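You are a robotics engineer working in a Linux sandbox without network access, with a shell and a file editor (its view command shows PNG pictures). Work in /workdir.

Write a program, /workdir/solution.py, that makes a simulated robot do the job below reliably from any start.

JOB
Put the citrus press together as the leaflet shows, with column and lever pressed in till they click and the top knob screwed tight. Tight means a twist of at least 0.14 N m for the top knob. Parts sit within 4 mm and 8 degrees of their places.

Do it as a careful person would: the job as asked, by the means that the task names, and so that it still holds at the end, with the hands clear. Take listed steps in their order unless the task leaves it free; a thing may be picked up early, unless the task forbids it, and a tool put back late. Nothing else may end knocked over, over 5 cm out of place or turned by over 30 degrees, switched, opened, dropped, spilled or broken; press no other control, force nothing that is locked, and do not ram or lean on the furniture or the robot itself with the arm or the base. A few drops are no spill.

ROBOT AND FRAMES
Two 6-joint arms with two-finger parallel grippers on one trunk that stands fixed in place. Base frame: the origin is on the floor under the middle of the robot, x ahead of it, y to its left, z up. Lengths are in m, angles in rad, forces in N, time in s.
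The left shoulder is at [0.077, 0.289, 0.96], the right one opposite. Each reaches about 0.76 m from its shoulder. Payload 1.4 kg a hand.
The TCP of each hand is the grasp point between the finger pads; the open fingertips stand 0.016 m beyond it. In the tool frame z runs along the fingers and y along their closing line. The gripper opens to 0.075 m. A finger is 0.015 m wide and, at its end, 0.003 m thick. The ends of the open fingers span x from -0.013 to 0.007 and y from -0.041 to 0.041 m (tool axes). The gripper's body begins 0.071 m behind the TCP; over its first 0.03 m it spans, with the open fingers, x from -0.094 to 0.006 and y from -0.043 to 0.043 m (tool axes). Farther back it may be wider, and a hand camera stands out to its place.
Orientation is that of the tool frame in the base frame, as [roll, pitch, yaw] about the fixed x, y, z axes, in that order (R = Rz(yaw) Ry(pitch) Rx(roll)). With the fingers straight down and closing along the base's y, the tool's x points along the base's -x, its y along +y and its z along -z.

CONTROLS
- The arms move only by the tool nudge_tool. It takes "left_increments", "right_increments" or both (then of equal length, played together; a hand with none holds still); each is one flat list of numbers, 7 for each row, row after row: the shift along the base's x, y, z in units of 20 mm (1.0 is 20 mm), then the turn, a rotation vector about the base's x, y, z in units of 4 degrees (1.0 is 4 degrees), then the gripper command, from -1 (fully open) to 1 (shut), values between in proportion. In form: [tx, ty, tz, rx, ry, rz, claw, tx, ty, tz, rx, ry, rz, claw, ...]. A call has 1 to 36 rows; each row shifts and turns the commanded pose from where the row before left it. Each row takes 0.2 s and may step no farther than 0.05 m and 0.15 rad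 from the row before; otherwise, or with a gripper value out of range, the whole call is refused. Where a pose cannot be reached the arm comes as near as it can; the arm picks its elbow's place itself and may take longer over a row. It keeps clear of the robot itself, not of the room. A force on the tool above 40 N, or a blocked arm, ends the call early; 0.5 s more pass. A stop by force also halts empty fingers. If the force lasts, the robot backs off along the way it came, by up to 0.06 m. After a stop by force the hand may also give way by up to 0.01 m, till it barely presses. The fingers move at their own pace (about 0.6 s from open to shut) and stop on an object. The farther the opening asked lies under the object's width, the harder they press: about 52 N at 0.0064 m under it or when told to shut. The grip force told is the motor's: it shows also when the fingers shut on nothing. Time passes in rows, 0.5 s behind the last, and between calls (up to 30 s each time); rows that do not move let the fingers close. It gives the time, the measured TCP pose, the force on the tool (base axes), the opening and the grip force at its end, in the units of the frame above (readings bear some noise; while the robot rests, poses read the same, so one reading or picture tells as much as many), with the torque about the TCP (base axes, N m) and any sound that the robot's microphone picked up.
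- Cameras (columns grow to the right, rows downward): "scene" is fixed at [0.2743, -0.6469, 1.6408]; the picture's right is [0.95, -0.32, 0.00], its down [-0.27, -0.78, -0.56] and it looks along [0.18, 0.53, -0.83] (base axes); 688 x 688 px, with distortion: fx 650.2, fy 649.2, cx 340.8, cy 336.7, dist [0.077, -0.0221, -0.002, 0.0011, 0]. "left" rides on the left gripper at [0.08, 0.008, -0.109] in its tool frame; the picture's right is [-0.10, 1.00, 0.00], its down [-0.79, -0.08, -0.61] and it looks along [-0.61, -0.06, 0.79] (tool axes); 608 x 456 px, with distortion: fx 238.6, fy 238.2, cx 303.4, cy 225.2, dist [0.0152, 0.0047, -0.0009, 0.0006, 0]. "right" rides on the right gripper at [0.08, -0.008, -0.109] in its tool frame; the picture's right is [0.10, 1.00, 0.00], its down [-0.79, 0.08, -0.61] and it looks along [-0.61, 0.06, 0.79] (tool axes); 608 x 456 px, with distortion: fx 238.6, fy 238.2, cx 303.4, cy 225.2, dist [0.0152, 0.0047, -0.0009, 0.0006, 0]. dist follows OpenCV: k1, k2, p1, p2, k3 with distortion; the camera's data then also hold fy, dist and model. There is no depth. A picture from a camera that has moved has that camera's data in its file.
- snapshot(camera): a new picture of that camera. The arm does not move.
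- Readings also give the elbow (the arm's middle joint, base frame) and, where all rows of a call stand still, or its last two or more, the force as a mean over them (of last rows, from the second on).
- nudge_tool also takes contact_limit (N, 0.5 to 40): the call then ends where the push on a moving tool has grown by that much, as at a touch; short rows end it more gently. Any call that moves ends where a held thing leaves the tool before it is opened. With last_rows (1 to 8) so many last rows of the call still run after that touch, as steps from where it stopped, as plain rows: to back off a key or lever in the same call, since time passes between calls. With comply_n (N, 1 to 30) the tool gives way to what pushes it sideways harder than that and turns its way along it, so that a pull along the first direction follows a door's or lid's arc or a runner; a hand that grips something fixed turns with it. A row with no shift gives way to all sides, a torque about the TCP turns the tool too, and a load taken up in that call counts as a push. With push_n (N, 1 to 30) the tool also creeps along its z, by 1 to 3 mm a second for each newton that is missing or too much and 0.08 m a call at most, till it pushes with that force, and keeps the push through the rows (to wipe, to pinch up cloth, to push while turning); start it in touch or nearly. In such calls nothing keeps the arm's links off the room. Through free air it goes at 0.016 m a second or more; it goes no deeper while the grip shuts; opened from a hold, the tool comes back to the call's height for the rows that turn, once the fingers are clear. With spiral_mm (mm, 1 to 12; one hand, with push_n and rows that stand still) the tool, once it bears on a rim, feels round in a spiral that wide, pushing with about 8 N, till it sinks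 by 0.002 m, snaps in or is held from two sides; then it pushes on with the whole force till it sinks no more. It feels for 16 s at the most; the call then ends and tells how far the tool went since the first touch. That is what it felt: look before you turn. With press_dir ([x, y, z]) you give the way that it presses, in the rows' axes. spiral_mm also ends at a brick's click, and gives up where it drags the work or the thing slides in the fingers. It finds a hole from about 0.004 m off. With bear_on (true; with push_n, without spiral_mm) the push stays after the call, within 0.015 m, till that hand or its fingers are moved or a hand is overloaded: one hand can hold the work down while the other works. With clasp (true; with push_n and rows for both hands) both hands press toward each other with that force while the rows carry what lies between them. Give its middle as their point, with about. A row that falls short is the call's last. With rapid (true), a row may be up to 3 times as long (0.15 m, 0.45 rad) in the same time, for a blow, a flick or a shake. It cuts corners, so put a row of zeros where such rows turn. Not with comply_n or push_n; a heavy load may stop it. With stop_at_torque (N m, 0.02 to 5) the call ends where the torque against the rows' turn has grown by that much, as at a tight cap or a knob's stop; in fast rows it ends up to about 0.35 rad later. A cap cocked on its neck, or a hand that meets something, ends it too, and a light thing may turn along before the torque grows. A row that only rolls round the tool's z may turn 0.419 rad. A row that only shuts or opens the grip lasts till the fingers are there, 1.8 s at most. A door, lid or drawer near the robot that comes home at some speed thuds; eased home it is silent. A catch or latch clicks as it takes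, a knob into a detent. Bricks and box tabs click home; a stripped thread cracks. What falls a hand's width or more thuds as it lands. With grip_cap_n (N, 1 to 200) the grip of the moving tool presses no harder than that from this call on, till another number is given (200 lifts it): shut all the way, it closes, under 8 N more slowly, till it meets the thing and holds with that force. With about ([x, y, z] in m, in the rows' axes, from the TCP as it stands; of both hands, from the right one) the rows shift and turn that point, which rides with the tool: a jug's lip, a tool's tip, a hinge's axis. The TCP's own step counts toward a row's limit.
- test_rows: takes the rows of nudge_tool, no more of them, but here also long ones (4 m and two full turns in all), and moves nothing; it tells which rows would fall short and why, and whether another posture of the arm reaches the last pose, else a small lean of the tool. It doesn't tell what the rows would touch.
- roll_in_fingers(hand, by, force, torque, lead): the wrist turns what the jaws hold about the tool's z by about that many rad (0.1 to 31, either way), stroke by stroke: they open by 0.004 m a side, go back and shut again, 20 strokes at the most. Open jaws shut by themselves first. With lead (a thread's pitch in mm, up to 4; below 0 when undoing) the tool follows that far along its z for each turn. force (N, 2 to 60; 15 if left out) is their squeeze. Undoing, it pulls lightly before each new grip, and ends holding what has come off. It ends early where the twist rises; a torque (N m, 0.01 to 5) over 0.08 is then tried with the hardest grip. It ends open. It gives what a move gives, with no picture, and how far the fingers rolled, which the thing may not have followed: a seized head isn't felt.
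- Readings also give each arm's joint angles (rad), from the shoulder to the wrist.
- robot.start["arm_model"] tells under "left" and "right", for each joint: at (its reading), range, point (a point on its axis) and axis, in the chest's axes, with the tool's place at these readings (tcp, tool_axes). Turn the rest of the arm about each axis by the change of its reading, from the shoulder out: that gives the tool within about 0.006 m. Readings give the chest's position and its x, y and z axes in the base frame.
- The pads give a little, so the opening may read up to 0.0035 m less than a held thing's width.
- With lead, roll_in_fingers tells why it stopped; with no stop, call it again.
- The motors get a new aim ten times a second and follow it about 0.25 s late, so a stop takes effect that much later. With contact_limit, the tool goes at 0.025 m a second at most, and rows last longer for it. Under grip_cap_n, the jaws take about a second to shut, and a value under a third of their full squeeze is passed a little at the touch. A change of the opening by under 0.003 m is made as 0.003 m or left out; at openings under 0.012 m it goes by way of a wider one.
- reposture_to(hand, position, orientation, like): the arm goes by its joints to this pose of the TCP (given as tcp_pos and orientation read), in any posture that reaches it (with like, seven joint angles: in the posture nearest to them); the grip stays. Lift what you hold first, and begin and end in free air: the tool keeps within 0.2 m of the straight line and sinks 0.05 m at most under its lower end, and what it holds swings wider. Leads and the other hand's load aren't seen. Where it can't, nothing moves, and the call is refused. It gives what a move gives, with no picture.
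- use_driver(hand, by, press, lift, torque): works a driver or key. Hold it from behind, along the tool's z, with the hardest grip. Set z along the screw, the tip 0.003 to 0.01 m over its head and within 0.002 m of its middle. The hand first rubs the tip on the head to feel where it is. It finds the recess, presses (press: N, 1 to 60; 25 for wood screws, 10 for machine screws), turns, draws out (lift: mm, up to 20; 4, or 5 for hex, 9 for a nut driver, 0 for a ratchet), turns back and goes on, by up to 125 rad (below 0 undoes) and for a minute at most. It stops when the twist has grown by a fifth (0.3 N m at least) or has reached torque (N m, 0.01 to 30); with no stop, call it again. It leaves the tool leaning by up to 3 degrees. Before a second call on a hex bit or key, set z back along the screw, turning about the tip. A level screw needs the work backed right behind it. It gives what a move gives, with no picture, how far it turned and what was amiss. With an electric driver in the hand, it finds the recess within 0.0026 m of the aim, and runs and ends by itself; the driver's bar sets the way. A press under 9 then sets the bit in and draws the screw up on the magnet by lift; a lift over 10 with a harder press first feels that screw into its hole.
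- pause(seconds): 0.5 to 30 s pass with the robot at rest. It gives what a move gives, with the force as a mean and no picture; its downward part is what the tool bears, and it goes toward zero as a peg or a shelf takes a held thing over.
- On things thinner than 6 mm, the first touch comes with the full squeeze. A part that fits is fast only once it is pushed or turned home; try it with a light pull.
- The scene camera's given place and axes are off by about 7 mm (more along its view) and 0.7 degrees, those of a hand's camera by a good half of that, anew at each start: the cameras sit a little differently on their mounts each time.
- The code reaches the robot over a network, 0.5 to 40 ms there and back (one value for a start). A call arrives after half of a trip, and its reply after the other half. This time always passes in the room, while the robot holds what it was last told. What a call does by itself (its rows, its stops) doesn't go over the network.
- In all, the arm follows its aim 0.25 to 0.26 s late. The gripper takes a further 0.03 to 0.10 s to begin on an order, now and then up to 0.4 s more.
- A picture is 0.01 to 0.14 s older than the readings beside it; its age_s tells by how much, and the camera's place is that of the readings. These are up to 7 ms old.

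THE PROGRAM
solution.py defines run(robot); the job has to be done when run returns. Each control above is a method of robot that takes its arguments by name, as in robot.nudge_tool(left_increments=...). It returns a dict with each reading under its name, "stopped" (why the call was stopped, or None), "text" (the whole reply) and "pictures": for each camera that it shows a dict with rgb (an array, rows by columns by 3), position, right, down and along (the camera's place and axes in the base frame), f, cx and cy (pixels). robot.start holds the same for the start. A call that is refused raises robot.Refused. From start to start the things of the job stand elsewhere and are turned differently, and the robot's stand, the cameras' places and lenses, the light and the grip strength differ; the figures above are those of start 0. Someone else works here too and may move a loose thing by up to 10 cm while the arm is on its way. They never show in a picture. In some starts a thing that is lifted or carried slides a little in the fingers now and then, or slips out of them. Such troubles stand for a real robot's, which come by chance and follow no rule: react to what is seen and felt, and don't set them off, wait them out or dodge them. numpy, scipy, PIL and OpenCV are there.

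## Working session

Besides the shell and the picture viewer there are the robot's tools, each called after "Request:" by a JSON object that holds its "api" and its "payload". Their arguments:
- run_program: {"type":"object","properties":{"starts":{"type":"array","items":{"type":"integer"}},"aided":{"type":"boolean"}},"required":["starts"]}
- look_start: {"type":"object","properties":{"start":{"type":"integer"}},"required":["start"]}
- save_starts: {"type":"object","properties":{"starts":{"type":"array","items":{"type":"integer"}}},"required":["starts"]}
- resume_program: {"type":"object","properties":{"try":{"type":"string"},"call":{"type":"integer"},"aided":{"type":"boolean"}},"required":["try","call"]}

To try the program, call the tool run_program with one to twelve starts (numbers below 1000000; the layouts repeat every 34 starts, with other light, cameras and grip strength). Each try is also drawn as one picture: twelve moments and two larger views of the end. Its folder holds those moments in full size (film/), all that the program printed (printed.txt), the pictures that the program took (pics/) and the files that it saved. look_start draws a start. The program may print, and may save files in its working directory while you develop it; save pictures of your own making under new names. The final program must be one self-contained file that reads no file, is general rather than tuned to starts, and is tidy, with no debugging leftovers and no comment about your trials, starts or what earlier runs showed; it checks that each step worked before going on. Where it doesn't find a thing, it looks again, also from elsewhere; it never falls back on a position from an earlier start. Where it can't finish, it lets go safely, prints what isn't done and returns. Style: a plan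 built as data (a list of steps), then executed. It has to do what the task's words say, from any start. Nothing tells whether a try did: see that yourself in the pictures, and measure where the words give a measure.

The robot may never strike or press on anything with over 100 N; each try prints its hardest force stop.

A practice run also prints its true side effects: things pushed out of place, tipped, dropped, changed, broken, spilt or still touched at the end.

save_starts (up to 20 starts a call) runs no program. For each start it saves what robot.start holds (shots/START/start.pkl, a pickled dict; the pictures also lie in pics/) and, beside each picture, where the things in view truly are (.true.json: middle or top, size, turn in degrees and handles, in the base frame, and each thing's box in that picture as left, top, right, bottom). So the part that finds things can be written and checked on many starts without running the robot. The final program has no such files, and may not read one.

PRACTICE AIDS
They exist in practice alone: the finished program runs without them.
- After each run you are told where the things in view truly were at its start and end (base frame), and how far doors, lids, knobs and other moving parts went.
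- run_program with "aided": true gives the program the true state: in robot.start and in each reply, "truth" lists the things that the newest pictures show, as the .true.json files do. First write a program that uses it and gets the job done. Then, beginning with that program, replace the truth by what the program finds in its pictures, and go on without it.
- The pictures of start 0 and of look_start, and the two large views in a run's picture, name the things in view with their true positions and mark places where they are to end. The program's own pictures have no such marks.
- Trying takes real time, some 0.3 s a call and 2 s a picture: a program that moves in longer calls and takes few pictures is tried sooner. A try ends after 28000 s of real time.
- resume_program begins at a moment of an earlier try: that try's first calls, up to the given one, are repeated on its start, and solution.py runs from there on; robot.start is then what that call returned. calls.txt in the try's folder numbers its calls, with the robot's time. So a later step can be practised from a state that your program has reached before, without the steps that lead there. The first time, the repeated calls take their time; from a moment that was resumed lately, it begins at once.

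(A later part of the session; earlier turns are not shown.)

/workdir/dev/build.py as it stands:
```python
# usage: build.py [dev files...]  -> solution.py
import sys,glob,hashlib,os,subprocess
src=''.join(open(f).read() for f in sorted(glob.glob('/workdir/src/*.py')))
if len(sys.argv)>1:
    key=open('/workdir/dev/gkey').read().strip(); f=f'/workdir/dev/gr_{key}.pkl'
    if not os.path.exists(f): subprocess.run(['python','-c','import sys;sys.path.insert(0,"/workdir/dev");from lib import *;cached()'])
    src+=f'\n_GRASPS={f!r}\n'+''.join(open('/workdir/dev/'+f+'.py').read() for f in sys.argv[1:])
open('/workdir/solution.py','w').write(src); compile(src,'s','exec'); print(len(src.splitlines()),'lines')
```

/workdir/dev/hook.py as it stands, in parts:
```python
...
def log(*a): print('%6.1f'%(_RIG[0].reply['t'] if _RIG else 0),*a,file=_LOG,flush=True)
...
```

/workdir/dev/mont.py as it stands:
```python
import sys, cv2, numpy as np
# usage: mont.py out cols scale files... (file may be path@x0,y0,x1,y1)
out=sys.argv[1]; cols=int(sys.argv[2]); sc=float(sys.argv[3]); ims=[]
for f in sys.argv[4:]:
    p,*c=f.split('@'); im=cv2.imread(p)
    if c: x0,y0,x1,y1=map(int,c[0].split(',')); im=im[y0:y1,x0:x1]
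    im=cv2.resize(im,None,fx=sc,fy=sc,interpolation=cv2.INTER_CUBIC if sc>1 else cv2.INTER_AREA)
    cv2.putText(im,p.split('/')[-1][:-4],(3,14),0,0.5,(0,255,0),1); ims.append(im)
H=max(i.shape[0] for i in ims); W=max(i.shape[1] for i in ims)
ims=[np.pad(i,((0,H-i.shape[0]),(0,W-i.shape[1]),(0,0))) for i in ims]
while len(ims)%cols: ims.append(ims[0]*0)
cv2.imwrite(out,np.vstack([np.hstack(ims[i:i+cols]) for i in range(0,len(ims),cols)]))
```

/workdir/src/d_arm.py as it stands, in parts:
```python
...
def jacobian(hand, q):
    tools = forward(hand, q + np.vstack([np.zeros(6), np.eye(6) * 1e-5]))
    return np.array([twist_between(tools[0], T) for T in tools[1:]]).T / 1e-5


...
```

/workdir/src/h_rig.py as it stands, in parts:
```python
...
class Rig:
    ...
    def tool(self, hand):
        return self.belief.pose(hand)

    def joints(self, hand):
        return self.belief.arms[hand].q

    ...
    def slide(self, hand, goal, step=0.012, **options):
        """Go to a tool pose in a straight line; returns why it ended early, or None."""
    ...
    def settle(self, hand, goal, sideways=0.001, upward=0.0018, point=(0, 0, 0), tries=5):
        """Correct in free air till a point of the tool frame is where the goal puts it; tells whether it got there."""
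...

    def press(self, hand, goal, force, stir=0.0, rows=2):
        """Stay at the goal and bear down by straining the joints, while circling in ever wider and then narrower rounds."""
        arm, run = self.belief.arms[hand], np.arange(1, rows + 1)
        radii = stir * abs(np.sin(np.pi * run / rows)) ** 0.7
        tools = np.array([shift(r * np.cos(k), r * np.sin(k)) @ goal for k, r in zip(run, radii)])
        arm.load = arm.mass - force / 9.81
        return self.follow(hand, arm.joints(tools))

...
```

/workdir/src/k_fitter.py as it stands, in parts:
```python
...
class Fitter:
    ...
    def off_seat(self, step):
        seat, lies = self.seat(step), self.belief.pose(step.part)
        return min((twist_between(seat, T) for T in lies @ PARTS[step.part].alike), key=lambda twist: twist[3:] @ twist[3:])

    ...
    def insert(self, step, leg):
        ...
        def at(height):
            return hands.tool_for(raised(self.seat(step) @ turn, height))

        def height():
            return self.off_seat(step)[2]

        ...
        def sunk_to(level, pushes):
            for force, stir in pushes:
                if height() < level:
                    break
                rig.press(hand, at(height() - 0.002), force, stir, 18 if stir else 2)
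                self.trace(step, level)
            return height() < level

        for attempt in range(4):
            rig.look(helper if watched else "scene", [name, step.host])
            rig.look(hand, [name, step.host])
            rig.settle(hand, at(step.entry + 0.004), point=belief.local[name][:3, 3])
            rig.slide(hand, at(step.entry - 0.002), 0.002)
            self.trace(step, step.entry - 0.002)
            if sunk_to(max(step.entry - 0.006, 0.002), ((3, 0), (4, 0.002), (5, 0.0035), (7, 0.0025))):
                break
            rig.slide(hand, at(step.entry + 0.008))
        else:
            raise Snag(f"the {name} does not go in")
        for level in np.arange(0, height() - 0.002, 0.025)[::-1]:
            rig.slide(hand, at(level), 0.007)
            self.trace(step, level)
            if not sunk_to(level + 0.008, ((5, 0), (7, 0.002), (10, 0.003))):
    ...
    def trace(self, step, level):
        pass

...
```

Request:
{"api": "run_program", "payload": {"starts": [8], "aided": true}}

```text
start 8: the program crashed; ended at 44 s after 18 calls; force stops 0; side effects: none; picture: runs/019_start8/film.png
truly, at the start (base frame, m): press base middle [0.465, -0.072, 0.762], turned -84.0 degrees; juice cup middle [0.301, -0.059, 0.766], turned -102.0 degrees; square spacer middle [0.401, 0.043, 0.76], turned -80.0 degrees; ring arm middle [0.521, 0.15, 0.753], turned 179.0 degrees; juice funnel middle [0.417, -0.22, 0.761], turned -123.0 degrees; strainer cone middle [0.324, -0.391, 0.76], turned -95.0 degrees; return spring middle [0.28, 0.136, 0.764], turned -78.0 degrees; press head middle [0.457, -0.392, 0.762], turned 165.0 degrees; rubber buffer middle [0.61, 0.256, 0.748], turned -74.0 degrees; square column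 middle [0.337, 0.16, 0.75], turned 91.0 degrees; top knob middle [0.556, -0.226, 0.752], turned 46.0 degrees; press lever middle [0.653, -0.321, 0.751], turned 179.0 degrees
truly, at the end (base frame, m): press base middle [0.465, -0.072, 0.762], turned -84.0 degrees; juice cup middle [0.301, -0.059, 0.766], turned -102.0 degrees; square spacer middle [0.401, 0.043, 0.76], turned -80.0 degrees; ring arm middle [0.521, 0.15, 0.753], turned 179.0 degrees; juice funnel middle [0.417, -0.22, 0.761], turned -123.0 degrees; strainer cone middle [0.324, -0.391, 0.76], turned -95.0 degrees; return spring middle [0.28, 0.136, 0.764], turned -78.0 degrees; press head middle [0.457, -0.392, 0.762], turned 165.0 degrees; rubber buffer middle [0.61, 0.256, 0.748], turned -74.0 degrees; square column middle [0.355, 0.161, 0.75], turned 179.0 degrees; top knob middle [0.556, -0.226, 0.752], turned 46.0 degrees; press lever middle [0.653, -0.321, 0.751], turned 179.0 degrees
Traceback (most recent call last):
  File "solution.py", line 1784, in run
    log('=====',step.part); F.mount(step)
                            ~~~~~~~^^^^^^
  File "solution.py", line 1542, in mount
    hands.take(step.part, leg, step.grip)
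    ~~~~~~~~~~^^^^^^^^^^^^^^^^^^^^^^^^^^^
  File "solution.py", line 1740, in g
    t=time.process_time(); n=_N[0]; r=f(s,*a,**k); m=fmt(s,r,*a)
                                      ~^^^^^^^^^^
  File "solution.py", line 1454, in take
    raise Snag(ended)
<run_path>.Snag: stopped in row 5 (left hand): the held thing left the tool; the commanded pose is now the measured one
```

```bash
cd /workdir; tail -12 runs/019_start8/log.txt | cut -c1-220; tail -6 runs/019_start8/moves.txt | cut -c1-200; grep -n "take col\|best col" runs/01[0-7]*/log.txt | cut -c1-220; head -12 runs/017_start8/moves.txt | tail -7| cut -c1-200
```

```text
  11.2 left [-0.5  0.8  1.1  1.4 -0.5  1.8] [-1.  -5.5  1.  -1.9 -2.7  0.6] [0.6 0.6 0.5 0.2 0.2 0.2]
  21.9  look 7 right bas:0.74/0.7 cup:0.59/1.9 fun:0.69/2.2 kno:0.53/0.4 rin:0.70/0.7 spa:0.77/0.5 col:0.52/0.4 spr:0.38/0.2 lev:0.68/0.8 buf:0.68/0.3
  21.9 right [ 0.3  0.1  1.9  0.7  0.3 -0.6] [-2.1 -5.1 -4.1 -0.7  2.6 -0.6] [0.7 0.7 0.6 0.2 0.2 0.2]
  27.7  look 9 right bas:0.70/1.8 rin:0.81/1.7 cup:0.67/1.2 fun:0.69/0.5 hea:0.48/0.3 spa:0.80/1.0 str:0.61/0.6 kno:0.61/0.3 lev:0.65/0.3
  27.7 right [ 0.9  0.8  1.1  1.3 -0.7  1.7] [  4.3 -10.   -3.   -2.1   1.1  -0.4] [0.5 0.5 0.4 0.2 0.2 0.2]
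  32.3 {'base': array([-0.3, -0.3, -0. ,  0.2]), 'cup': array([ 0.2, -0.7,  0. , -0.5]), 'spacer': array([ 0.1, -0.5, -0.1, -0.3]), 'ring arm': array([ 0.6, -0.2, -0. , -0.2]), 'funnel': array([-0.5,  0. ,  0.1, -1.3]), 
  32.3 ===== column
  32.3 best column left cost 0.7 final True w 20 at [  0.  -19.  108.8] pick (-89, -25) place (6, 65) [519.4 -66.5] cpu 0.2 calls 0
  38.9  look 13 left rin:0.86/1.5 bas:0.79/0.9 col:0.74/0.4 spr:0.54/0.7
  40.5  look 15 left rin:0.80/0.7 col:0.75/0.5 bas:0.79/0.7 spr:0.57/1.0
  41.9 settle True [ 0.1 -0.4  1.4 -0.1 -0.1 -0.2] bias [0. 0. 0. 0. 0. 0.] cpu 0.0 calls 0
  42.9   REPLY 18 {'stopped': 'stopped in row 5 (left hand): the held thing left the tool; the commanded pose is now the measured one', 'stopped in row 5 (left hand)': 'the held thing left the tool; the commanded pose is
11 11 l 1 [ 0.356 -0.458  1.906  1.394 -0.001  0.001] dq [-3.8  3.3 -3.6  1.7  5.1 -4.2] F [-1.   0.4  0.1 -0.1  0.   0. ] op 33.8 
12 12 l 24 [-0.712  0.708  1.646  1.151  0.332  0.807] dq [-1.6  7.2  0.7 -5.4  5.4  4.5] F [ 3.4 -1.6  0.   0.   0.1 -0. ] op 33.8 
14 14 l 3 [-0.718  0.777  1.685  1.046  0.338  0.811] dq [-0.6  5.7  4.4 -9.7  3.5  4.6] F [1.2 0.3 0.6 0.1 0.  0. ] op 33.8 
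16 16 l 3 [-0.718  0.835  1.695  0.974  0.337  0.813] dq [ 0.8  9.6  0.8 -5.2  1.   1.5] F [ 0.   0.   0.7  0.1  0.  -0. ] op 33.8 
17 17 l 1 [-0.718  0.836  1.695  0.972  0.338  0.811] dq [ 1.2  8.8  1.2 -3.9  0.4  3.4] F [ 0.2  0.1  0.9 -0.2  0.   0.1] op 19.7 
18 18 l 5 [-0.719  0.709  1.655  1.153  0.352  0.813] dq [  3.2 -17.2  -5.4  12.7   7.8   2.8] F [ 0.5  0.  -0.9 -0.1  0.  -0. ] op 0.0 stopped in row 5 (left hand): the held thing left the tool; 
runs/016_start8/log.txt:12:  31.9 best column left cost 0.8 final True w 20 at [  0.  -19.  108.8] pick (-89, -25) place (6, 65) [519.7 -66.3] cpu 0.2 calls 0
runs/016_start8/log.txt:17:  44.1 take column opening 19.7 inhand [ 0.1  0.2 -1.3  2.2  0.2 -0.1] F [ 0.4  0.  -3.5] dz 9.3 cpu 0.8 calls 9
runs/016_start8/log.txt:18:  44.1 best column left cost 0.1 final True w 20 at [  0.1 -18.8 107.5] pick (-90, -25) place (6, 67) [519.8 -66.3] cpu 0.0 calls 0
runs/017_start8/log.txt:12:  32.1 best column left cost 0.7 final True w 20 at [  0.  -19.  108.8] pick (-89, -25) place (6, 65) [519.5 -66.6] cpu 0.2 calls 0
runs/017_start8/log.txt:17:  44.2 take column opening 19.7 inhand [-0.   1.3  0.   0.1  0.   0. ] F [ 0.8 -1.4 -5.3] dz 10.6 cpu 1.1 calls 9
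runs/017_start8/log.txt:18:  44.2 best column left cost 0.1 final True w 20 at [ -0.  -17.7 108.8] pick (-89, -25) place (6, 65) [519.5 -66.6] cpu 0.0 calls 0
10 10 r 18 [-0.345 -0.45   1.898  1.401 -0.006  0.008] dq [ -7.9  -4.6   4.2   2.8  10.4 -11.1] F [ 0.7 -1.   1.3 -0.  -0.  -0. ] op 75.1 
11 11 l 1 [ 0.354 -0.453  1.903  1.392 -0.002  0.001] dq [-1.3 -1.7 -0.7  3.8  6.5 -4.7] F [-1.   0.1  0.8  0.  -0.  -0. ] op 33.8 
12 12 l 24 [-0.713  0.714  1.643  1.151  0.332  0.802] dq [-1.9  0.   6.6 -7.6  5.9  8.4] F [-0.4  2.1  1.3 -0.   0.1 -0. ] op 33.8 
14 14 l 3 [-0.715  0.785  1.677  1.046  0.335  0.809] dq [-3.2  0.2 10.7 -9.4  6.3  6.3] F [ 1.4 -0.3  1.6  0.   0.   0. ] op 33.8 
16 16 l 3 [-0.715  0.846  1.681  0.983  0.335  0.809] dq [ -4.3   0.7  12.6 -13.8   6.4   6.2] F [-1.3  1.5  1.6  0.   0.1  0.1] op 33.8 
17 17 l 1 [-0.717  0.847  1.682  0.98   0.335  0.812] dq [ -1.9   0.4  11.4 -11.5   6.8   3.6] F [ 1.  -0.1  1.2 -0.   0.1  0.1] op 19.7 
18 18 l 5 [-0.716  0.721  1.644  1.147  0.336  0.812] dq [  1.6 -22.9  -1.7  24.   18.1   5.8] F [ 0.8 -1.4 -5.3 -0.1 -0.1  0. ] op 19.7 
```

```bash
cd /workdir; echo "017_start8 87" > dev/cp
```

```text
(no output)
```

Request:
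{"api": "resume_program", "payload": {"try": "017_start8", "call": 87, "aided": true}}

```text
start 8: the program crashed; ended at 315 s after 117 calls; force stops 0; side effects: press arm is still touched; picture: runs/020_start8/film.png
truly, at the start (base frame, m): press base middle [0.465, -0.072, 0.762], turned -84.0 degrees; juice cup middle [0.301, -0.059, 0.766], turned -102.0 degrees; square spacer middle [0.401, 0.043, 0.76], turned -80.0 degrees; ring arm middle [0.521, 0.15, 0.753], turned 179.0 degrees; juice funnel middle [0.417, -0.22, 0.761], turned -123.0 degrees; strainer cone middle [0.324, -0.391, 0.76], turned -95.0 degrees; return spring middle [0.28, 0.136, 0.764], turned -78.0 degrees; press head middle [0.457, -0.392, 0.762], turned 165.0 degrees; rubber buffer middle [0.61, 0.256, 0.748], turned -74.0 degrees; square column middle [0.337, 0.16, 0.75], turned 91.0 degrees; top knob middle [0.556, -0.226, 0.752], turned 46.0 degrees; press lever middle [0.653, -0.321, 0.751], turned 179.0 degrees
truly, at the end (base frame, m): press base middle [0.465, -0.072, 0.762], turned -84.0 degrees; juice cup middle [0.441, -0.074, 0.784], turned -115.0 degrees; square spacer middle [0.52, -0.066, 0.805], turned -82.0 degrees; ring arm middle [0.473, -0.079, 1.003], turned -83.0 degrees; juice funnel middle [0.417, -0.22, 0.761], turned -123.0 degrees; strainer cone middle [0.324, -0.391, 0.76], turned -95.0 degrees; return spring middle [0.28, 0.136, 0.764], turned -78.0 degrees; press head middle [0.457, -0.392, 0.762], turned 165.0 degrees; rubber buffer middle [0.61, 0.256, 0.748], turned -74.0 degrees; square column middle [0.519, -0.066, 0.866], turned 8.0 degrees; top knob middle [0.556, -0.226, 0.752], turned 46.0 degrees; press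 lever middle [0.653, -0.321, 0.751], turned 179.0 degrees; press leaflet middle [0.817, -0.061, 0.873], turned -88.0 degrees
Traceback (most recent call last):
  File "solution.py", line 1784, in run
    log('=====',step.part); F.mount(step)
                            ~~~~~~~^^^^^^
  File "solution.py", line 1544, in mount
    return self.insert(step, leg)
           ~~~~~~~~~~~^^^^^^^^^^^
  File "solution.py", line 1593, in insert
    raise Snag(f"the {name} does not go in")
<run_path>.Snag: the ring arm does not go in
```

```bash
cd /workdir; cat > dev/lg <<'E'
#!/bin/bash
# lg run [from-pattern] [n]: log without the long look lines
sed -n "/${2:-.}/,\$p" /workdir/runs/$1*/log.txt | sed -E 's/  +/ /g; s/cpu [0-9.]+ //' | awk '/ look /{print substr($0,1,'${W:-0}'); next} {print substr($0,1,170)}' | grep -v '^$' | head -${3:-90}
E
chmod +x dev/lg; W=90 dev/lg 020
```

```text
 131.7 ===== spacer
 131.7 best spacer right cost 0.8 final True w 30 at [-0. 20.5 30. ] pick (10, 55) place (7, 55) [519.5 -66.5] calls 0
 140.5 look 91 right bas:0.68/1.2 cup:0.75/2.3 rin:0.77/0.7 col:0.80/0.6 spa:0.87/0.5 kno:
 142.6 look 93 right bas:0.71/0.7 cup:0.79/1.3 rin:0.76/1.1 spa:0.83/0.9 col:0.86/0.4 kno:
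 146.4 settle True [-0.1 -0. -0.7 0.3 0.2 -0.3] bias [-1. -1.3 6.7 -8.6 -0.5 1. ] calls 3
 149.0 look 100 right bas:0.63/2.6 cup:0.79/1.9 rin:0.76/1.6 col:0.77/0.6 spa:0.94/0.5 kno
 149.0 take spacer opening 29.2 inhand [ 0. 1. -1.3 0.4 -0.1 0. ] F [ 1. 1.3 -1.9] dz 6.0 calls 13
 149.0 best spacer right cost 0.2 final True w 30 at [ 0. 21.5 28.7] pick (9, 56) place (7, 55) [519.4 -66.5] calls 0
 153.1 look 102 right col:0.68/2.4 spa:0.93/0.2 buf:0.83/1.1
 158.7 watch True [-38.6 204.1 65.8] calls 1
 158.7 look 105 left col:0.47/1.8 spa:0.85/1.0 hea:0.58/1.7 lev:0.65/1.0
 158.7 look 106 right spa:0.89/0.2 col:0.53/3.9 buf:0.80/2.1
 160.6 settle True [ 0. -0.5 0.1 -0.1 0.1 -0.1] bias [ 0.4 4.2 6.7 2.6 -2.9 2.7] calls 2
 162.0 z 175 off [ 2.1 0.1 176.8 0.1 -0.2 -0.3] F [-1.1 -1. 0.4] push 0
 162.9 z 171 off [ 3.3 1.1 177.3 0.2 -0.7 0. ] F [-0.9 -1. 3.1] push 3
 167.1 z 171 off [ 4.4 -0.4 177.5 0.4 -0.9 -0.4] F [0.6 0.3 4.2] push 4
 171.2 z 171 off [ 3.5 0.1 177.2 0.2 -0.9 -0.4] F [-2. -1.7 4.3] push 5
 175.3 z 171 off [ 3.8 0.6 177.9 0.6 -1.2 -0.2] F [0.7 0.2 6.5] push 7
 176.3 look 115 left hea:0.57/0.4 spa:0.85/0.4 col:0.46/0.5 lev:0.66/0.6
 176.3 look 116 right spa:0.88/0.1 col:0.66/1.1 buf:0.86/0.6
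 178.1 settle True [-0.3 -0. 0.5 0.1 0. 0.1] bias [ 1.2 1.8 10.4 9.6 -1.6 2.2] calls 2
 179.4 z 175 off [ -1.7 0. 174.9 0. 0.1 0.1] F [-2.5 -2.7 -0.1] push 0
 180.3 z 171 off [ -0.1 -1. 168.3 0. 0.2 -0. ] F [1.2 0. 1.1] push 3
 181.5 z 150 off [ -0.9 0.1 152.1 -0.1 -0.3 -0.1] F [ 0.6 -0.2 0.4] push 0
 182.8 z 125 off [ 0.3 -1.9 125.3 -0.1 -0.2 -0.3] F [-4.6 -2.7 0.4] push 0
 184.2 z 100 off [-0.7 0.6 99.5 0.1 -0.1 -0.1] F [ 0.8 -0.6 0.7] push 0
 185.5 z 75 off [ 0.1 -1.5 77.2 -0. -0.2 -0.1] F [0.1 0.6 1.3] push 0
 186.9 z 50 off [-0.5 0.1 52.9 -0.1 -0.2 0. ] F [-0.1 -0.4 0.5] push 0
 188.2 z 25 off [-1. 0.6 27.1 0. -0.1 -0.1] F [-3. -2.5 0.9] push 0
 189.6 z 0 off [-0.4 -1. 2.7 0.1 -0. -0.1] F [ 0.7 1.2 -0.1] push 0
 190.5 z 0 off [-0. -0.3 1.3 0.4 -0.3 0.2] F [4.1 0.8 1.9] push 4
 193.8 look 132 right bas:0.62/1.4 cup:0.67/0.3 rin:0.77/1.2 col:0.91/1.1 kno:0.66/1.0 fun
 193.8 look 133 left hea:0.56/0.8 col:0.39/0.9 lev:0.68/0.5
 193.8 z 0 off [-0.2 0. -0.1 -0. -0.3 0.1] F 
 193.8 TRUTH spacer [0.52, -0.066, 0.805] -82.0 0 [0.785, 0.825] {}
 195.3 CHECKPOINT spacer 135
 195.3 ===== ring arm
 195.3 best ring arm left cost 2.3 final True w 38 at [ 0. -24. 27.] pick (-91, 55) place (8, 55) [519.6 -66.5] calls 0
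 203.5 look 139 left bas:0.73/2.3 rin:0.81/1.1 col:0.39/1.5 cup:0.54/0.4 spa:0.58/0.8 fun:
 205.2 look 141 left rin:0.68/0.8 bas:0.73/0.8 col:0.44/0.7 cup:0.73/0.1 hea:0.45/0.3 spa:
 209.0 settle False [ 0.5 -0.5 -2.9 0.8 0.2 -0. ] bias [ 6.3 0.7 40. -24.9 10.9 10.9] calls 3
 211.7 look 148 left rin:0.81/0.4 col:0.42/0.7
 211.7 take ring arm opening 37.5 inhand [-0. -1.4 -4.4 -0.5 -0.3 -0.1] F [ 1.3 -0.5 -2.4] dz 8.5 calls 13
 211.7 best ring arm left cost 0.6 final True w 38 at [ -0. -25.4 22.6] pick (-91, 55) place (8, 55) [519.7 -66.5] calls 0
 219.7 look 150 left rin:0.86/0.3 col:0.70/2.4 lev:0.57/1.8
 225.9 watch True [ 5.4 -268.7 73.3] calls 1
 225.9 look 153 right rin:0.78/2.3 col:0.55/1.1 buf:0.72/0.8
 225.9 look 154 left rin:0.85/0.5 col:0.63/3.1
 230.0 settle False [ 5.5 -6.4 22.3 -2.2 -1.8 -0.1] bias [ -2.6 -40. 40. -40. -1. -3.2] calls 5
 233.6 z 135 off [ 6. -6.6 159.3 -2.1 -2.1 0.2] F [-2. 2.9 -3.4] push 0
 234.5 z 131 off [ 0.4 -5.5 158.8 -0.4 0.7 -0.8] F [-3. 3.6 -3.7] push 3
 238.7 z 131 off [ -0.7 -4.7 150.9 0.4 1.9 -0.7] F [ 1.8 -2.2 -0.6] push 4
 242.8 z 131 off [ -3.2 -3.2 139.7 0.4 2.2 -0.6] F [ 1.9 -2.7 -1.1] push 5
 247.1 z 131 off [ -0.6 -4.7 139.9 -0.2 0.6 -0.7] F [ 5.5 -9.1 5.2] push 7
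 248.0 look 166 right rin:0.64/4.2 col:0.57/0.8 buf:0.73/0.4
 248.0 look 167 left rin!:0.25/0.5 col:0.66/2.0
 252.0 settle False [ 4.7 -5.5 23.5 -2.1 -1.8 0. ] bias [ -4.3 -40. 40. -40. 0.4 -3.5] calls 5
 255.7 z 135 off [ 6.5 -6.5 157.8 -2.1 -2. -0.1] F [ 1.3 -1.6 -1.2] push 0
 256.6 z 131 off [ -0.8 -1.4 147.5 1. 2.1 -0.5] F [ 5. -8. -0.6] push 3
 260.8 z 131 off [ -1.4 -4.6 144.8 0.1 1.5 -0.8] F [-2.3 4.3 -3.1] push 4
 264.9 z 131 off [ -0.4 -4.3 138.7 0.1 1.4 -0.7] F [ 4.4 -6.5 1.5] push 5
 269.1 z 131 off [ 0.2 -3.4 138.4 0.2 0.7 -0.5] F [ 2.2 -1.6 2.7] push 7
 270.0 look 179 right rin:0.57/3.5 col:0.57/0.7 buf:0.72/0.6
 270.0 look 180 left rin!:0.21/0.5 col:0.60/1.5
 274.2 settle False [ 5.2 -5.5 25.9 -2.3 -1.9 -0.1] bias [ -1.7 -40. 40. -40. -2.8 0.1] calls 5
 278.1 z 135 off [ 6. -7.4 160.5 -2.2 -1.9 -0.3] F [ 3.2 -5. 0. ] push 0
 279.1 z 131 off [ -0.9 -1.4 149. 1.3 1.8 -0.6] F [-2.2 3.5 -2. ] push 3
 283.2 z 131 off [ -0.1 -4.5 147.5 -0.4 1.1 -0.9] F [ 0.5 -1.4 -1.5] push 4
 287.4 z 131 off [ -0. -2.8 138.7 0.1 1.6 -0.8] F [ 4.1 -5.7 1.1] push 5
 291.7 z 131 off [ 0.7 -2.2 138.7 0.1 0.5 -0.7] F [ 3.7 -8.3 5.5] push 7
 292.7 look 192 right rin:0.46/3.1 col:0.58/0.6 buf:0.72/0.4
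 292.7 look 193 left rin!:0.20/0.6 col:0.63/0.5
 296.6 settle False [ 5.1 -6.3 26.9 -2.7 -2.3 -0. ] bias [ -3.2 -40. 40. -40. -5.2 -3.9] calls 5
 300.6 z 135 off [ 5.2 -7.3 161.6 -2.7 -2.5 0. ] F [ 1.5 -1.4 -0.4] push 0
 301.5 z 131 off [ -1.7 -2.6 149.2 0.9 2. -0.7] F [ 4.4 -6.6 0.2] push 3
 305.6 z 131 off [ -0.1 -4.2 144. -0.4 1.3 -0.9] F [ 6. -9.1 -0.3] push 4
 309.8 z 131 off [ -1.7 -3.8 137.6 -0. 1.5 -0.7] F [ 0.5 -0.6 -0.7] push 5
 313.9 z 131 off [ 0.1 -3.7 138.1 -0.4 0.4 -0.5] F [ 0.5 -1.4 2.7] push 7
```

```bash
cd /workdir; awk '$1>=136 && $1<=170' runs/020_start8/moves.txt | sed -E 's/  +/ /g' | cut -c1-170; python dev/mont.py v/a.png 2 0.55 runs/020_start8/o/0153_right.jpg runs/020_start8/o/0154_left.jpg runs/020_start8/film/$(ls runs/020_start8/film | tail -1) ; ls runs/020_start8/film
```

```text
136 136 r 18 [-0.354 -0.45 1.915 1.408 -0.002 -0.007] dq [ 3.1 -2.8 -6.4 5.4 4.6 5.4] F [-0.4 1.2 -1.3 -0. -0. -0. ] op 44.0 
137 137 l 1 [-0.391 0.583 1.11 0.515 -0.426 0.276] dq [ 1.1 -26.4 69.3 -42.6 -0.5 4.5] F [-1.1 0.8 -0.6 -0. 0. 0. ] op 51.6 
138 138 l 12 [-0.154 0.959 1.159 0.917 -0.945 1.369] dq [ 9.8 -15.7 67.9 -39.4 -2.3 11.3] F [-0.9 -0.3 0.9 0. -0. 0. ] op 51.6 
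140 140 l 4 [-0.151 1.018 1.195 0.812 -0.946 1.366] dq [ 9.2 -7.2 54.7 -35.6 1. 10.8] F [-0.6 0.2 0.2 0. 0.1 0. ] op 51.6 
142 142 l 3 [-0.149 1.052 1.202 0.748 -0.951 1.365] dq [ 7.9 7.5 60.6 -34.1 13.2 10.2] F [ 3.5 -0.9 2.7 0.1 0.1 -0. ] op 51.6 
143 143 l 1 [-0.149 1.047 1.23 0.729 -0.976 1.36 ] dq [ 11. 13.2 61.9 -29.4 43. 18.5] F [-6.8 -0.8 4.2 -0.1 0.1 0. ] op 51.6 
144 144 l 1 [-0.145 1.062 1.252 0.728 -0.921 1.369] dq [ 9.5 1.6 50. -33.6 4.9 16.2] F [ 0.1 -0.3 2.1 -0. 0.1 -0. ] op 51.6 
145 145 l 1 [-0.147 1.062 1.25 0.723 -0.929 1.369] dq [ 13. -12.3 52. -33.1 -6.9 17.3] F [ 6.2 0.3 -2.3 0. 0.1 0. ] op 51.6 
146 146 l 1 [-0.143 1.062 1.258 0.716 -0.933 1.373] dq [ 8.8 -11.9 43.9 -26.5 -2.9 13.7] F [ 2.5 -0.6 0.4 0.2 0.1 -0. ] op 37.5 
147 147 l 6 [-0.142 0.958 1.205 0.872 -0.938 1.375] dq [ 7.4 -33.7 40.2 -23.2 -23.9 5. ] F [ 1.3 -0.5 -2.4 -0. 0. -0. ] op 37.5 
149 149 l 32 [-0.839 1.003 0.443 1.098 0.768 -0.698] dq [ -7.4 -103.3 184.7 -117.3 22.2 -8.6] F [-3.1 3.8 -3.8 -0. 0. -0. ] op 37.5 
151 151 l 2 [-0.841 0.926 0.587 0.969 0.778 -0.704] dq [ -6.1 -66.3 154.8 -78.4 2.2 -4.8] F [ 5.5 -7.4 3.6 0.1 0. -0. ] op 37.5 
152 152 r 20 [-0.041 0.608 0.942 0.97 0.917 -0.876] dq [ 1.8 -1.8 13.3 -16.9 5.7 2.5] F [ 3.9 -1.1 2.3 0. 0. 0. ] op 44.0 
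155 155 l 1 [-0.844 0.919 0.613 0.968 0.758 -0.712] dq [ -6.3 -91.2 153.8 -106.6 13. -2.3] F [-4.9 7.6 -5. -0. -0.1 0. ] op 37.5 
156 156 l 1 [-0.849 0.909 0.609 0.969 0.76 -0.71 ] dq [ -4.8 -95. 158. -107.3 10.8 -5.5] F [ 0.4 -0.5 -1. -0. -0. -0. ] op 37.5 
157 157 l 1 [-0.848 0.901 0.627 0.953 0.755 -0.71 ] dq [ -6.1 -87.3 139.6 -92. 13.8 -8.5] F [ 2.1 -2.3 -0.8 0.1 0. -0. ] op 37.5 
158 158 l 1 [-0.85 0.905 0.615 0.964 0.763 -0.713] dq [ -5. -90.9 152. -102.2 11.6 -7.7] F [-0.4 1.4 -2.8 0. 0. -0. ] op 37.5 
159 159 l 1 [-0.849 0.904 0.615 0.964 0.754 -0.713] dq [ -5.7 -90.2 152. -103. 13.7 -8.6] F [ 1. 1. -1.3 0. 0. 0. ] op 37.5 
160 160 l 15 [-0.852 0.887 0.668 0.929 0.764 -0.718] dq [ -3.7 -81.9 137.8 -98.1 12. -3.6] F [-2. 2.9 -3.4 -0. -0. -0. ] op 37.5 
161 161 l 2 [-0.851 0.975 0.473 1.093 0.736 -0.712] dq [ -2.6 -91. 168.5 -102. 9.4 -3.5] F [-3. 3.6 -3.7 -0.1 -0.1 0. ] op 37.5 
162 162 l 18 [-0.849 1.014 0.414 1.138 0.729 -0.716] dq [ -3.7 -133.9 238.8 -150.4 13. -2.4] F [ 1.8 -2.2 -0.6 0.1 -0. -0. ] op 37.5 
163 163 l 18 [-0.85 0.948 0.586 1.044 0.726 -0.722] dq [ -1.6 -81.4 143.6 -98.7 9.7 5.7] F [ 1.9 -2.7 -1.1 0.1 0. 0. ] op 37.5 
164 164 l 18 [-0.853 0.902 0.693 0.951 0.737 -0.713] dq [ -0. -40.1 129.5 -53.8 -16.3 -4.9] F [ 5.5 -9.1 5.2 0.1 -0. -0. ] op 37.5 
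165 165 l 1 [-0.847 0.918 0.586 0.99 0.755 -0.714] dq [ -3.2 -96.2 148.7 -104.6 21.9 -6.9] F [-4.8 6.3 -5.8 -0.1 -0.1 0. ] op 37.5 
168 168 l 1 [-0.846 0.91 0.592 0.987 0.748 -0.713] dq [ -1. -87. 152. -104.7 13.5 -1.4] F [ 5.3 -7.4 0. 0. 0. 0. ] op 37.5 
169 169 l 1 [-0.844 0.913 0.589 0.987 0.747 -0.71 ] dq [ -3.4 -89.5 154.6 -105.2 20.4 -1.1] F [-0.1 0.6 -2.2 -0. -0. -0. ] op 37.5 
170 170 l 1 [-0.847 0.908 0.602 0.981 0.755 -0.71 ] dq [ -4.2 -85. 142.2 -98.5 17.5 -5. ] F [ 2. -2.3 -2.2 -0. 0. -0. ] op 37.5 
00_131s.png
01_138s.png
02_154s.png
03_163s.png
04_186s.png
05_194s.png
06_220s.png
07_234s.png
08_261s.png
09_278s.png
10_310s.png
11_315s.png
```

```bash
cd /workdir; python - <<'E'
p='src/h_rig.py'; s=open(p).read()
s=s.replace('''    def press(self, hand''','''    def trim(self, hand, miss):
        """Aim ahead by part of a miss that is given as a shift of the tool."""
        change = np.linalg.lstsq(jacobian(hand, self.joints(hand)), np.r_[0.6 * miss, 0, 0, 0], rcond=0.02)[0]
        self.bias[hand] = np.clip(self.bias[hand] + change, -0.04, 0.04)

    def press(self, hand''')
open(p,'w').write(s)
p='src/k_fitter.py'; s=open(p).read()
s=s.replace('''                rig.press(hand, at(height() - 0.002), force, stir, 18 if stir else 2)
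''','''                rig.trim(hand, -self.off_seat(step)[:3] * (1, 1, 0))
                rig.press(hand, at(height() - 0.001), force, stir, 2 + int(stir / 0.00025))
''')
s=s.replace("((3, 0), (4, 0.002), (5, 0.0035), (7, 0.0025))","[(2, 0), (3, 0), (3, 0.001), (3, 0.0015), (4, 0.002), (4, 0.0035), (6, 0.002)]")
s=s.replace("rig.settle(hand, at(step.entry + 0.004), point","rig.settle(hand, at(step.entry + 0.003), point").replace("rig.slide(hand, at(step.entry - 0.002), 0.002)\n            self.trace(step, step.entry - 0.002)","rig.slide(hand, at(step.entry - 0.001), 0.002)\n            self.trace(step, step.entry - 0.001)")
open(p,'w').write(s)
E
python dev/build.py hook aid e8
```

```text
1792 lines
```

Request:
{"api": "run_program", "payload": {"starts": [8,3,7], "aided": true}}

```text
start 8: the program crashed; ended at 204 s after 147 calls; force stops 0; side effects: none; picture: runs/021_start8/film.png
truly, at the start (base frame, m): press base middle [0.465, -0.072, 0.762], turned -84.0 degrees; juice cup middle [0.301, -0.059, 0.766], turned -102.0 degrees; square spacer middle [0.401, 0.043, 0.76], turned -80.0 degrees; ring arm middle [0.521, 0.15, 0.753], turned 179.0 degrees; juice funnel middle [0.417, -0.22, 0.761], turned -123.0 degrees; strainer cone middle [0.324, -0.391, 0.76], turned -95.0 degrees; return spring middle [0.28, 0.136, 0.764], turned -78.0 degrees; press head middle [0.457, -0.392, 0.762], turned 165.0 degrees; rubber buffer middle [0.61, 0.256, 0.748], turned -74.0 degrees; square column middle [0.337, 0.16, 0.75], turned 91.0 degrees; top knob middle [0.556, -0.226, 0.752], turned 46.0 degrees; press lever middle [0.653, -0.321, 0.751], turned 179.0 degrees
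truly, at the end (base frame, m): press base middle [0.465, -0.072, 0.762], turned -83.0 degrees; juice cup middle [0.441, -0.075, 0.784], turned -116.0 degrees; square spacer middle [0.52, -0.066, 0.805], turned -81.0 degrees; ring arm middle [0.519, 0.149, 0.753], turned 180.0 degrees; juice funnel middle [0.417, -0.22, 0.761], turned -123.0 degrees; strainer cone middle [0.324, -0.391, 0.76], turned -95.0 degrees; return spring middle [0.28, 0.136, 0.764], turned -78.0 degrees; press head middle [0.457, -0.392, 0.762], turned 165.0 degrees; rubber buffer middle [0.61, 0.256, 0.748], turned -74.0 degrees; square column middle [0.519, -0.066, 0.866], turned 9.0 degrees; top knob middle [0.556, -0.226, 0.752], turned 46.0 degrees; press lever middle [0.653, -0.321, 0.751], turned 179.0 degrees; press leaflet middle [0.817, -0.061, 0.873], turned -88.0 degrees
Traceback (most recent call last):
  File "solution.py", line 1790, in run
    log('=====',step.part); F.mount(step)
                            ~~~~~~~^^^^^^
  File "solution.py", line 1547, in mount
    hands.take(step.part, leg, step.grip)
    ~~~~~~~~~~^^^^^^^^^^^^^^^^^^^^^^^^^^^
  File "solution.py", line 1746, in g
    t=time.process_time(); n=_N[0]; r=f(s,*a,**k); m=fmt(s,r,*a)
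                                      ~^^^^^^^^^^
  File "solution.py", line 1451, in take
    raise Snag(f"the fingers did not close on the {name}")
<run_path>.Snag: the fingers did not close on the ring arm

start 3: the program ran to its end; ended at 444 s after 320 calls; force stops 0; side effects: none; picture: runs/021_start3/film.png
truly, at the start (base frame, m): press base middle [0.432, -0.039, 0.762], turned -79.0 degrees; juice cup middle [0.432, -0.217, 0.766], turned 128.0 degrees; square spacer middle [0.46, 0.1, 0.76], turned -71.0 degrees; ring arm middle [0.384, 0.249, 0.753], turned 176.0 degrees; juice funnel middle [0.257, -0.044, 0.761], turned 10.0 degrees; strainer cone middle [0.542, -0.185, 0.76], turned 159.0 degrees; return spring middle [0.619, 0.085, 0.764], turned 47.0 degrees; press head middle [0.413, -0.349, 0.762], turned 12.0 degrees; rubber buffer middle [0.537, 0.166, 0.748], turned -112.0 degrees; square column middle [0.272, 0.222, 0.75], turned 104.0 degrees; top knob middle [0.249, -0.24, 0.752], turned 52.0 degrees; press lever middle [0.539, -0.325, 0.751], turned -166.0 degrees
truly, at the end (base frame, m): press base middle [0.432, -0.039, 0.762], turned -78.0 degrees; juice cup middle [0.408, -0.043, 0.784], turned 131.0 degrees; square spacer middle [0.486, -0.029, 0.805], turned -78.0 degrees; ring arm middle [0.436, -0.039, 0.837], turned -78.0 degrees; juice funnel middle [0.406, -0.046, 0.837], turned -20.0 degrees; strainer cone middle [0.407, -0.045, 0.866], turned 163.0 degrees; return spring middle [0.486, -0.029, 0.876], turned -13.0 degrees; press head middle [0.442, -0.046, 0.922], turned -78.0 degrees; rubber buffer middle [0.486, -0.029, 0.953], turned -168.0 degrees; square column middle [0.486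, -0.028, 0.866], turned -78.0 degrees; top knob middle [0.249, -0.24, 0.752], turned 52.0 degrees; press lever middle [0.539, -0.325, 0.751], turned -166.0 degrees; press leaflet middle [0.769, -0.062, 0.873], turned -90.0 degrees

start 7: the program ran to its end; ended at 453 s after 328 calls; force stops 0; side effects: none; picture: runs/021_start7/film.png
truly, at the start (base frame, m): press base middle [0.381, -0.194, 0.762], turned 89.0 degrees; juice cup middle [0.541, -0.185, 0.766], turned -158.0 degrees; square spacer middle [0.548, -0.023, 0.76], turned -160.0 degrees; ring arm middle [0.479, 0.249, 0.753], turned 135.0 degrees; juice funnel middle [0.3, -0.321, 0.761], turned 88.0 degrees; strainer cone middle [0.277, -0.447, 0.76], turned -49.0 degrees; return spring middle [0.328, -0.047, 0.764], turned 119.0 degrees; press head middle [0.409, -0.444, 0.762], turned -2.0 degrees; rubber buffer middle [0.523, 0.075, 0.748], turned 106.0 degrees; square column middle [0.239, 0.126, 0.75], turned 85.0 degrees; top knob middle [0.459, -0.065, 0.752], turned 6.0 degrees; press lever middle [0.647, -0.401, 0.751], turned 180.0 degrees
truly, at the end (base frame, m): press base middle [0.381, -0.194, 0.762], turned 89.0 degrees; ring arm middle [0.377, -0.195, 0.837], turned 88.0 degrees; juice funnel middle [0.405, -0.195, 0.837], turned 109.0 degrees; strainer cone middle [0.405, -0.195, 0.866], turned -1.0 degrees; return spring middle [0.326, -0.193, 0.876], turned 77.0 degrees; press head middle [0.372, -0.187, 0.922], turned 88.0 degrees; rubber buffer middle [0.326, -0.193, 0.953], turned 88.0 degrees; square column middle [0.326, -0.193, 0.866], turned -92.0 degrees; top knob middle [0.459, -0.065, 0.752], turned 6.0 degrees; press lever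 middle [0.647, -0.401, 0.751], turned 180.0 degrees
```

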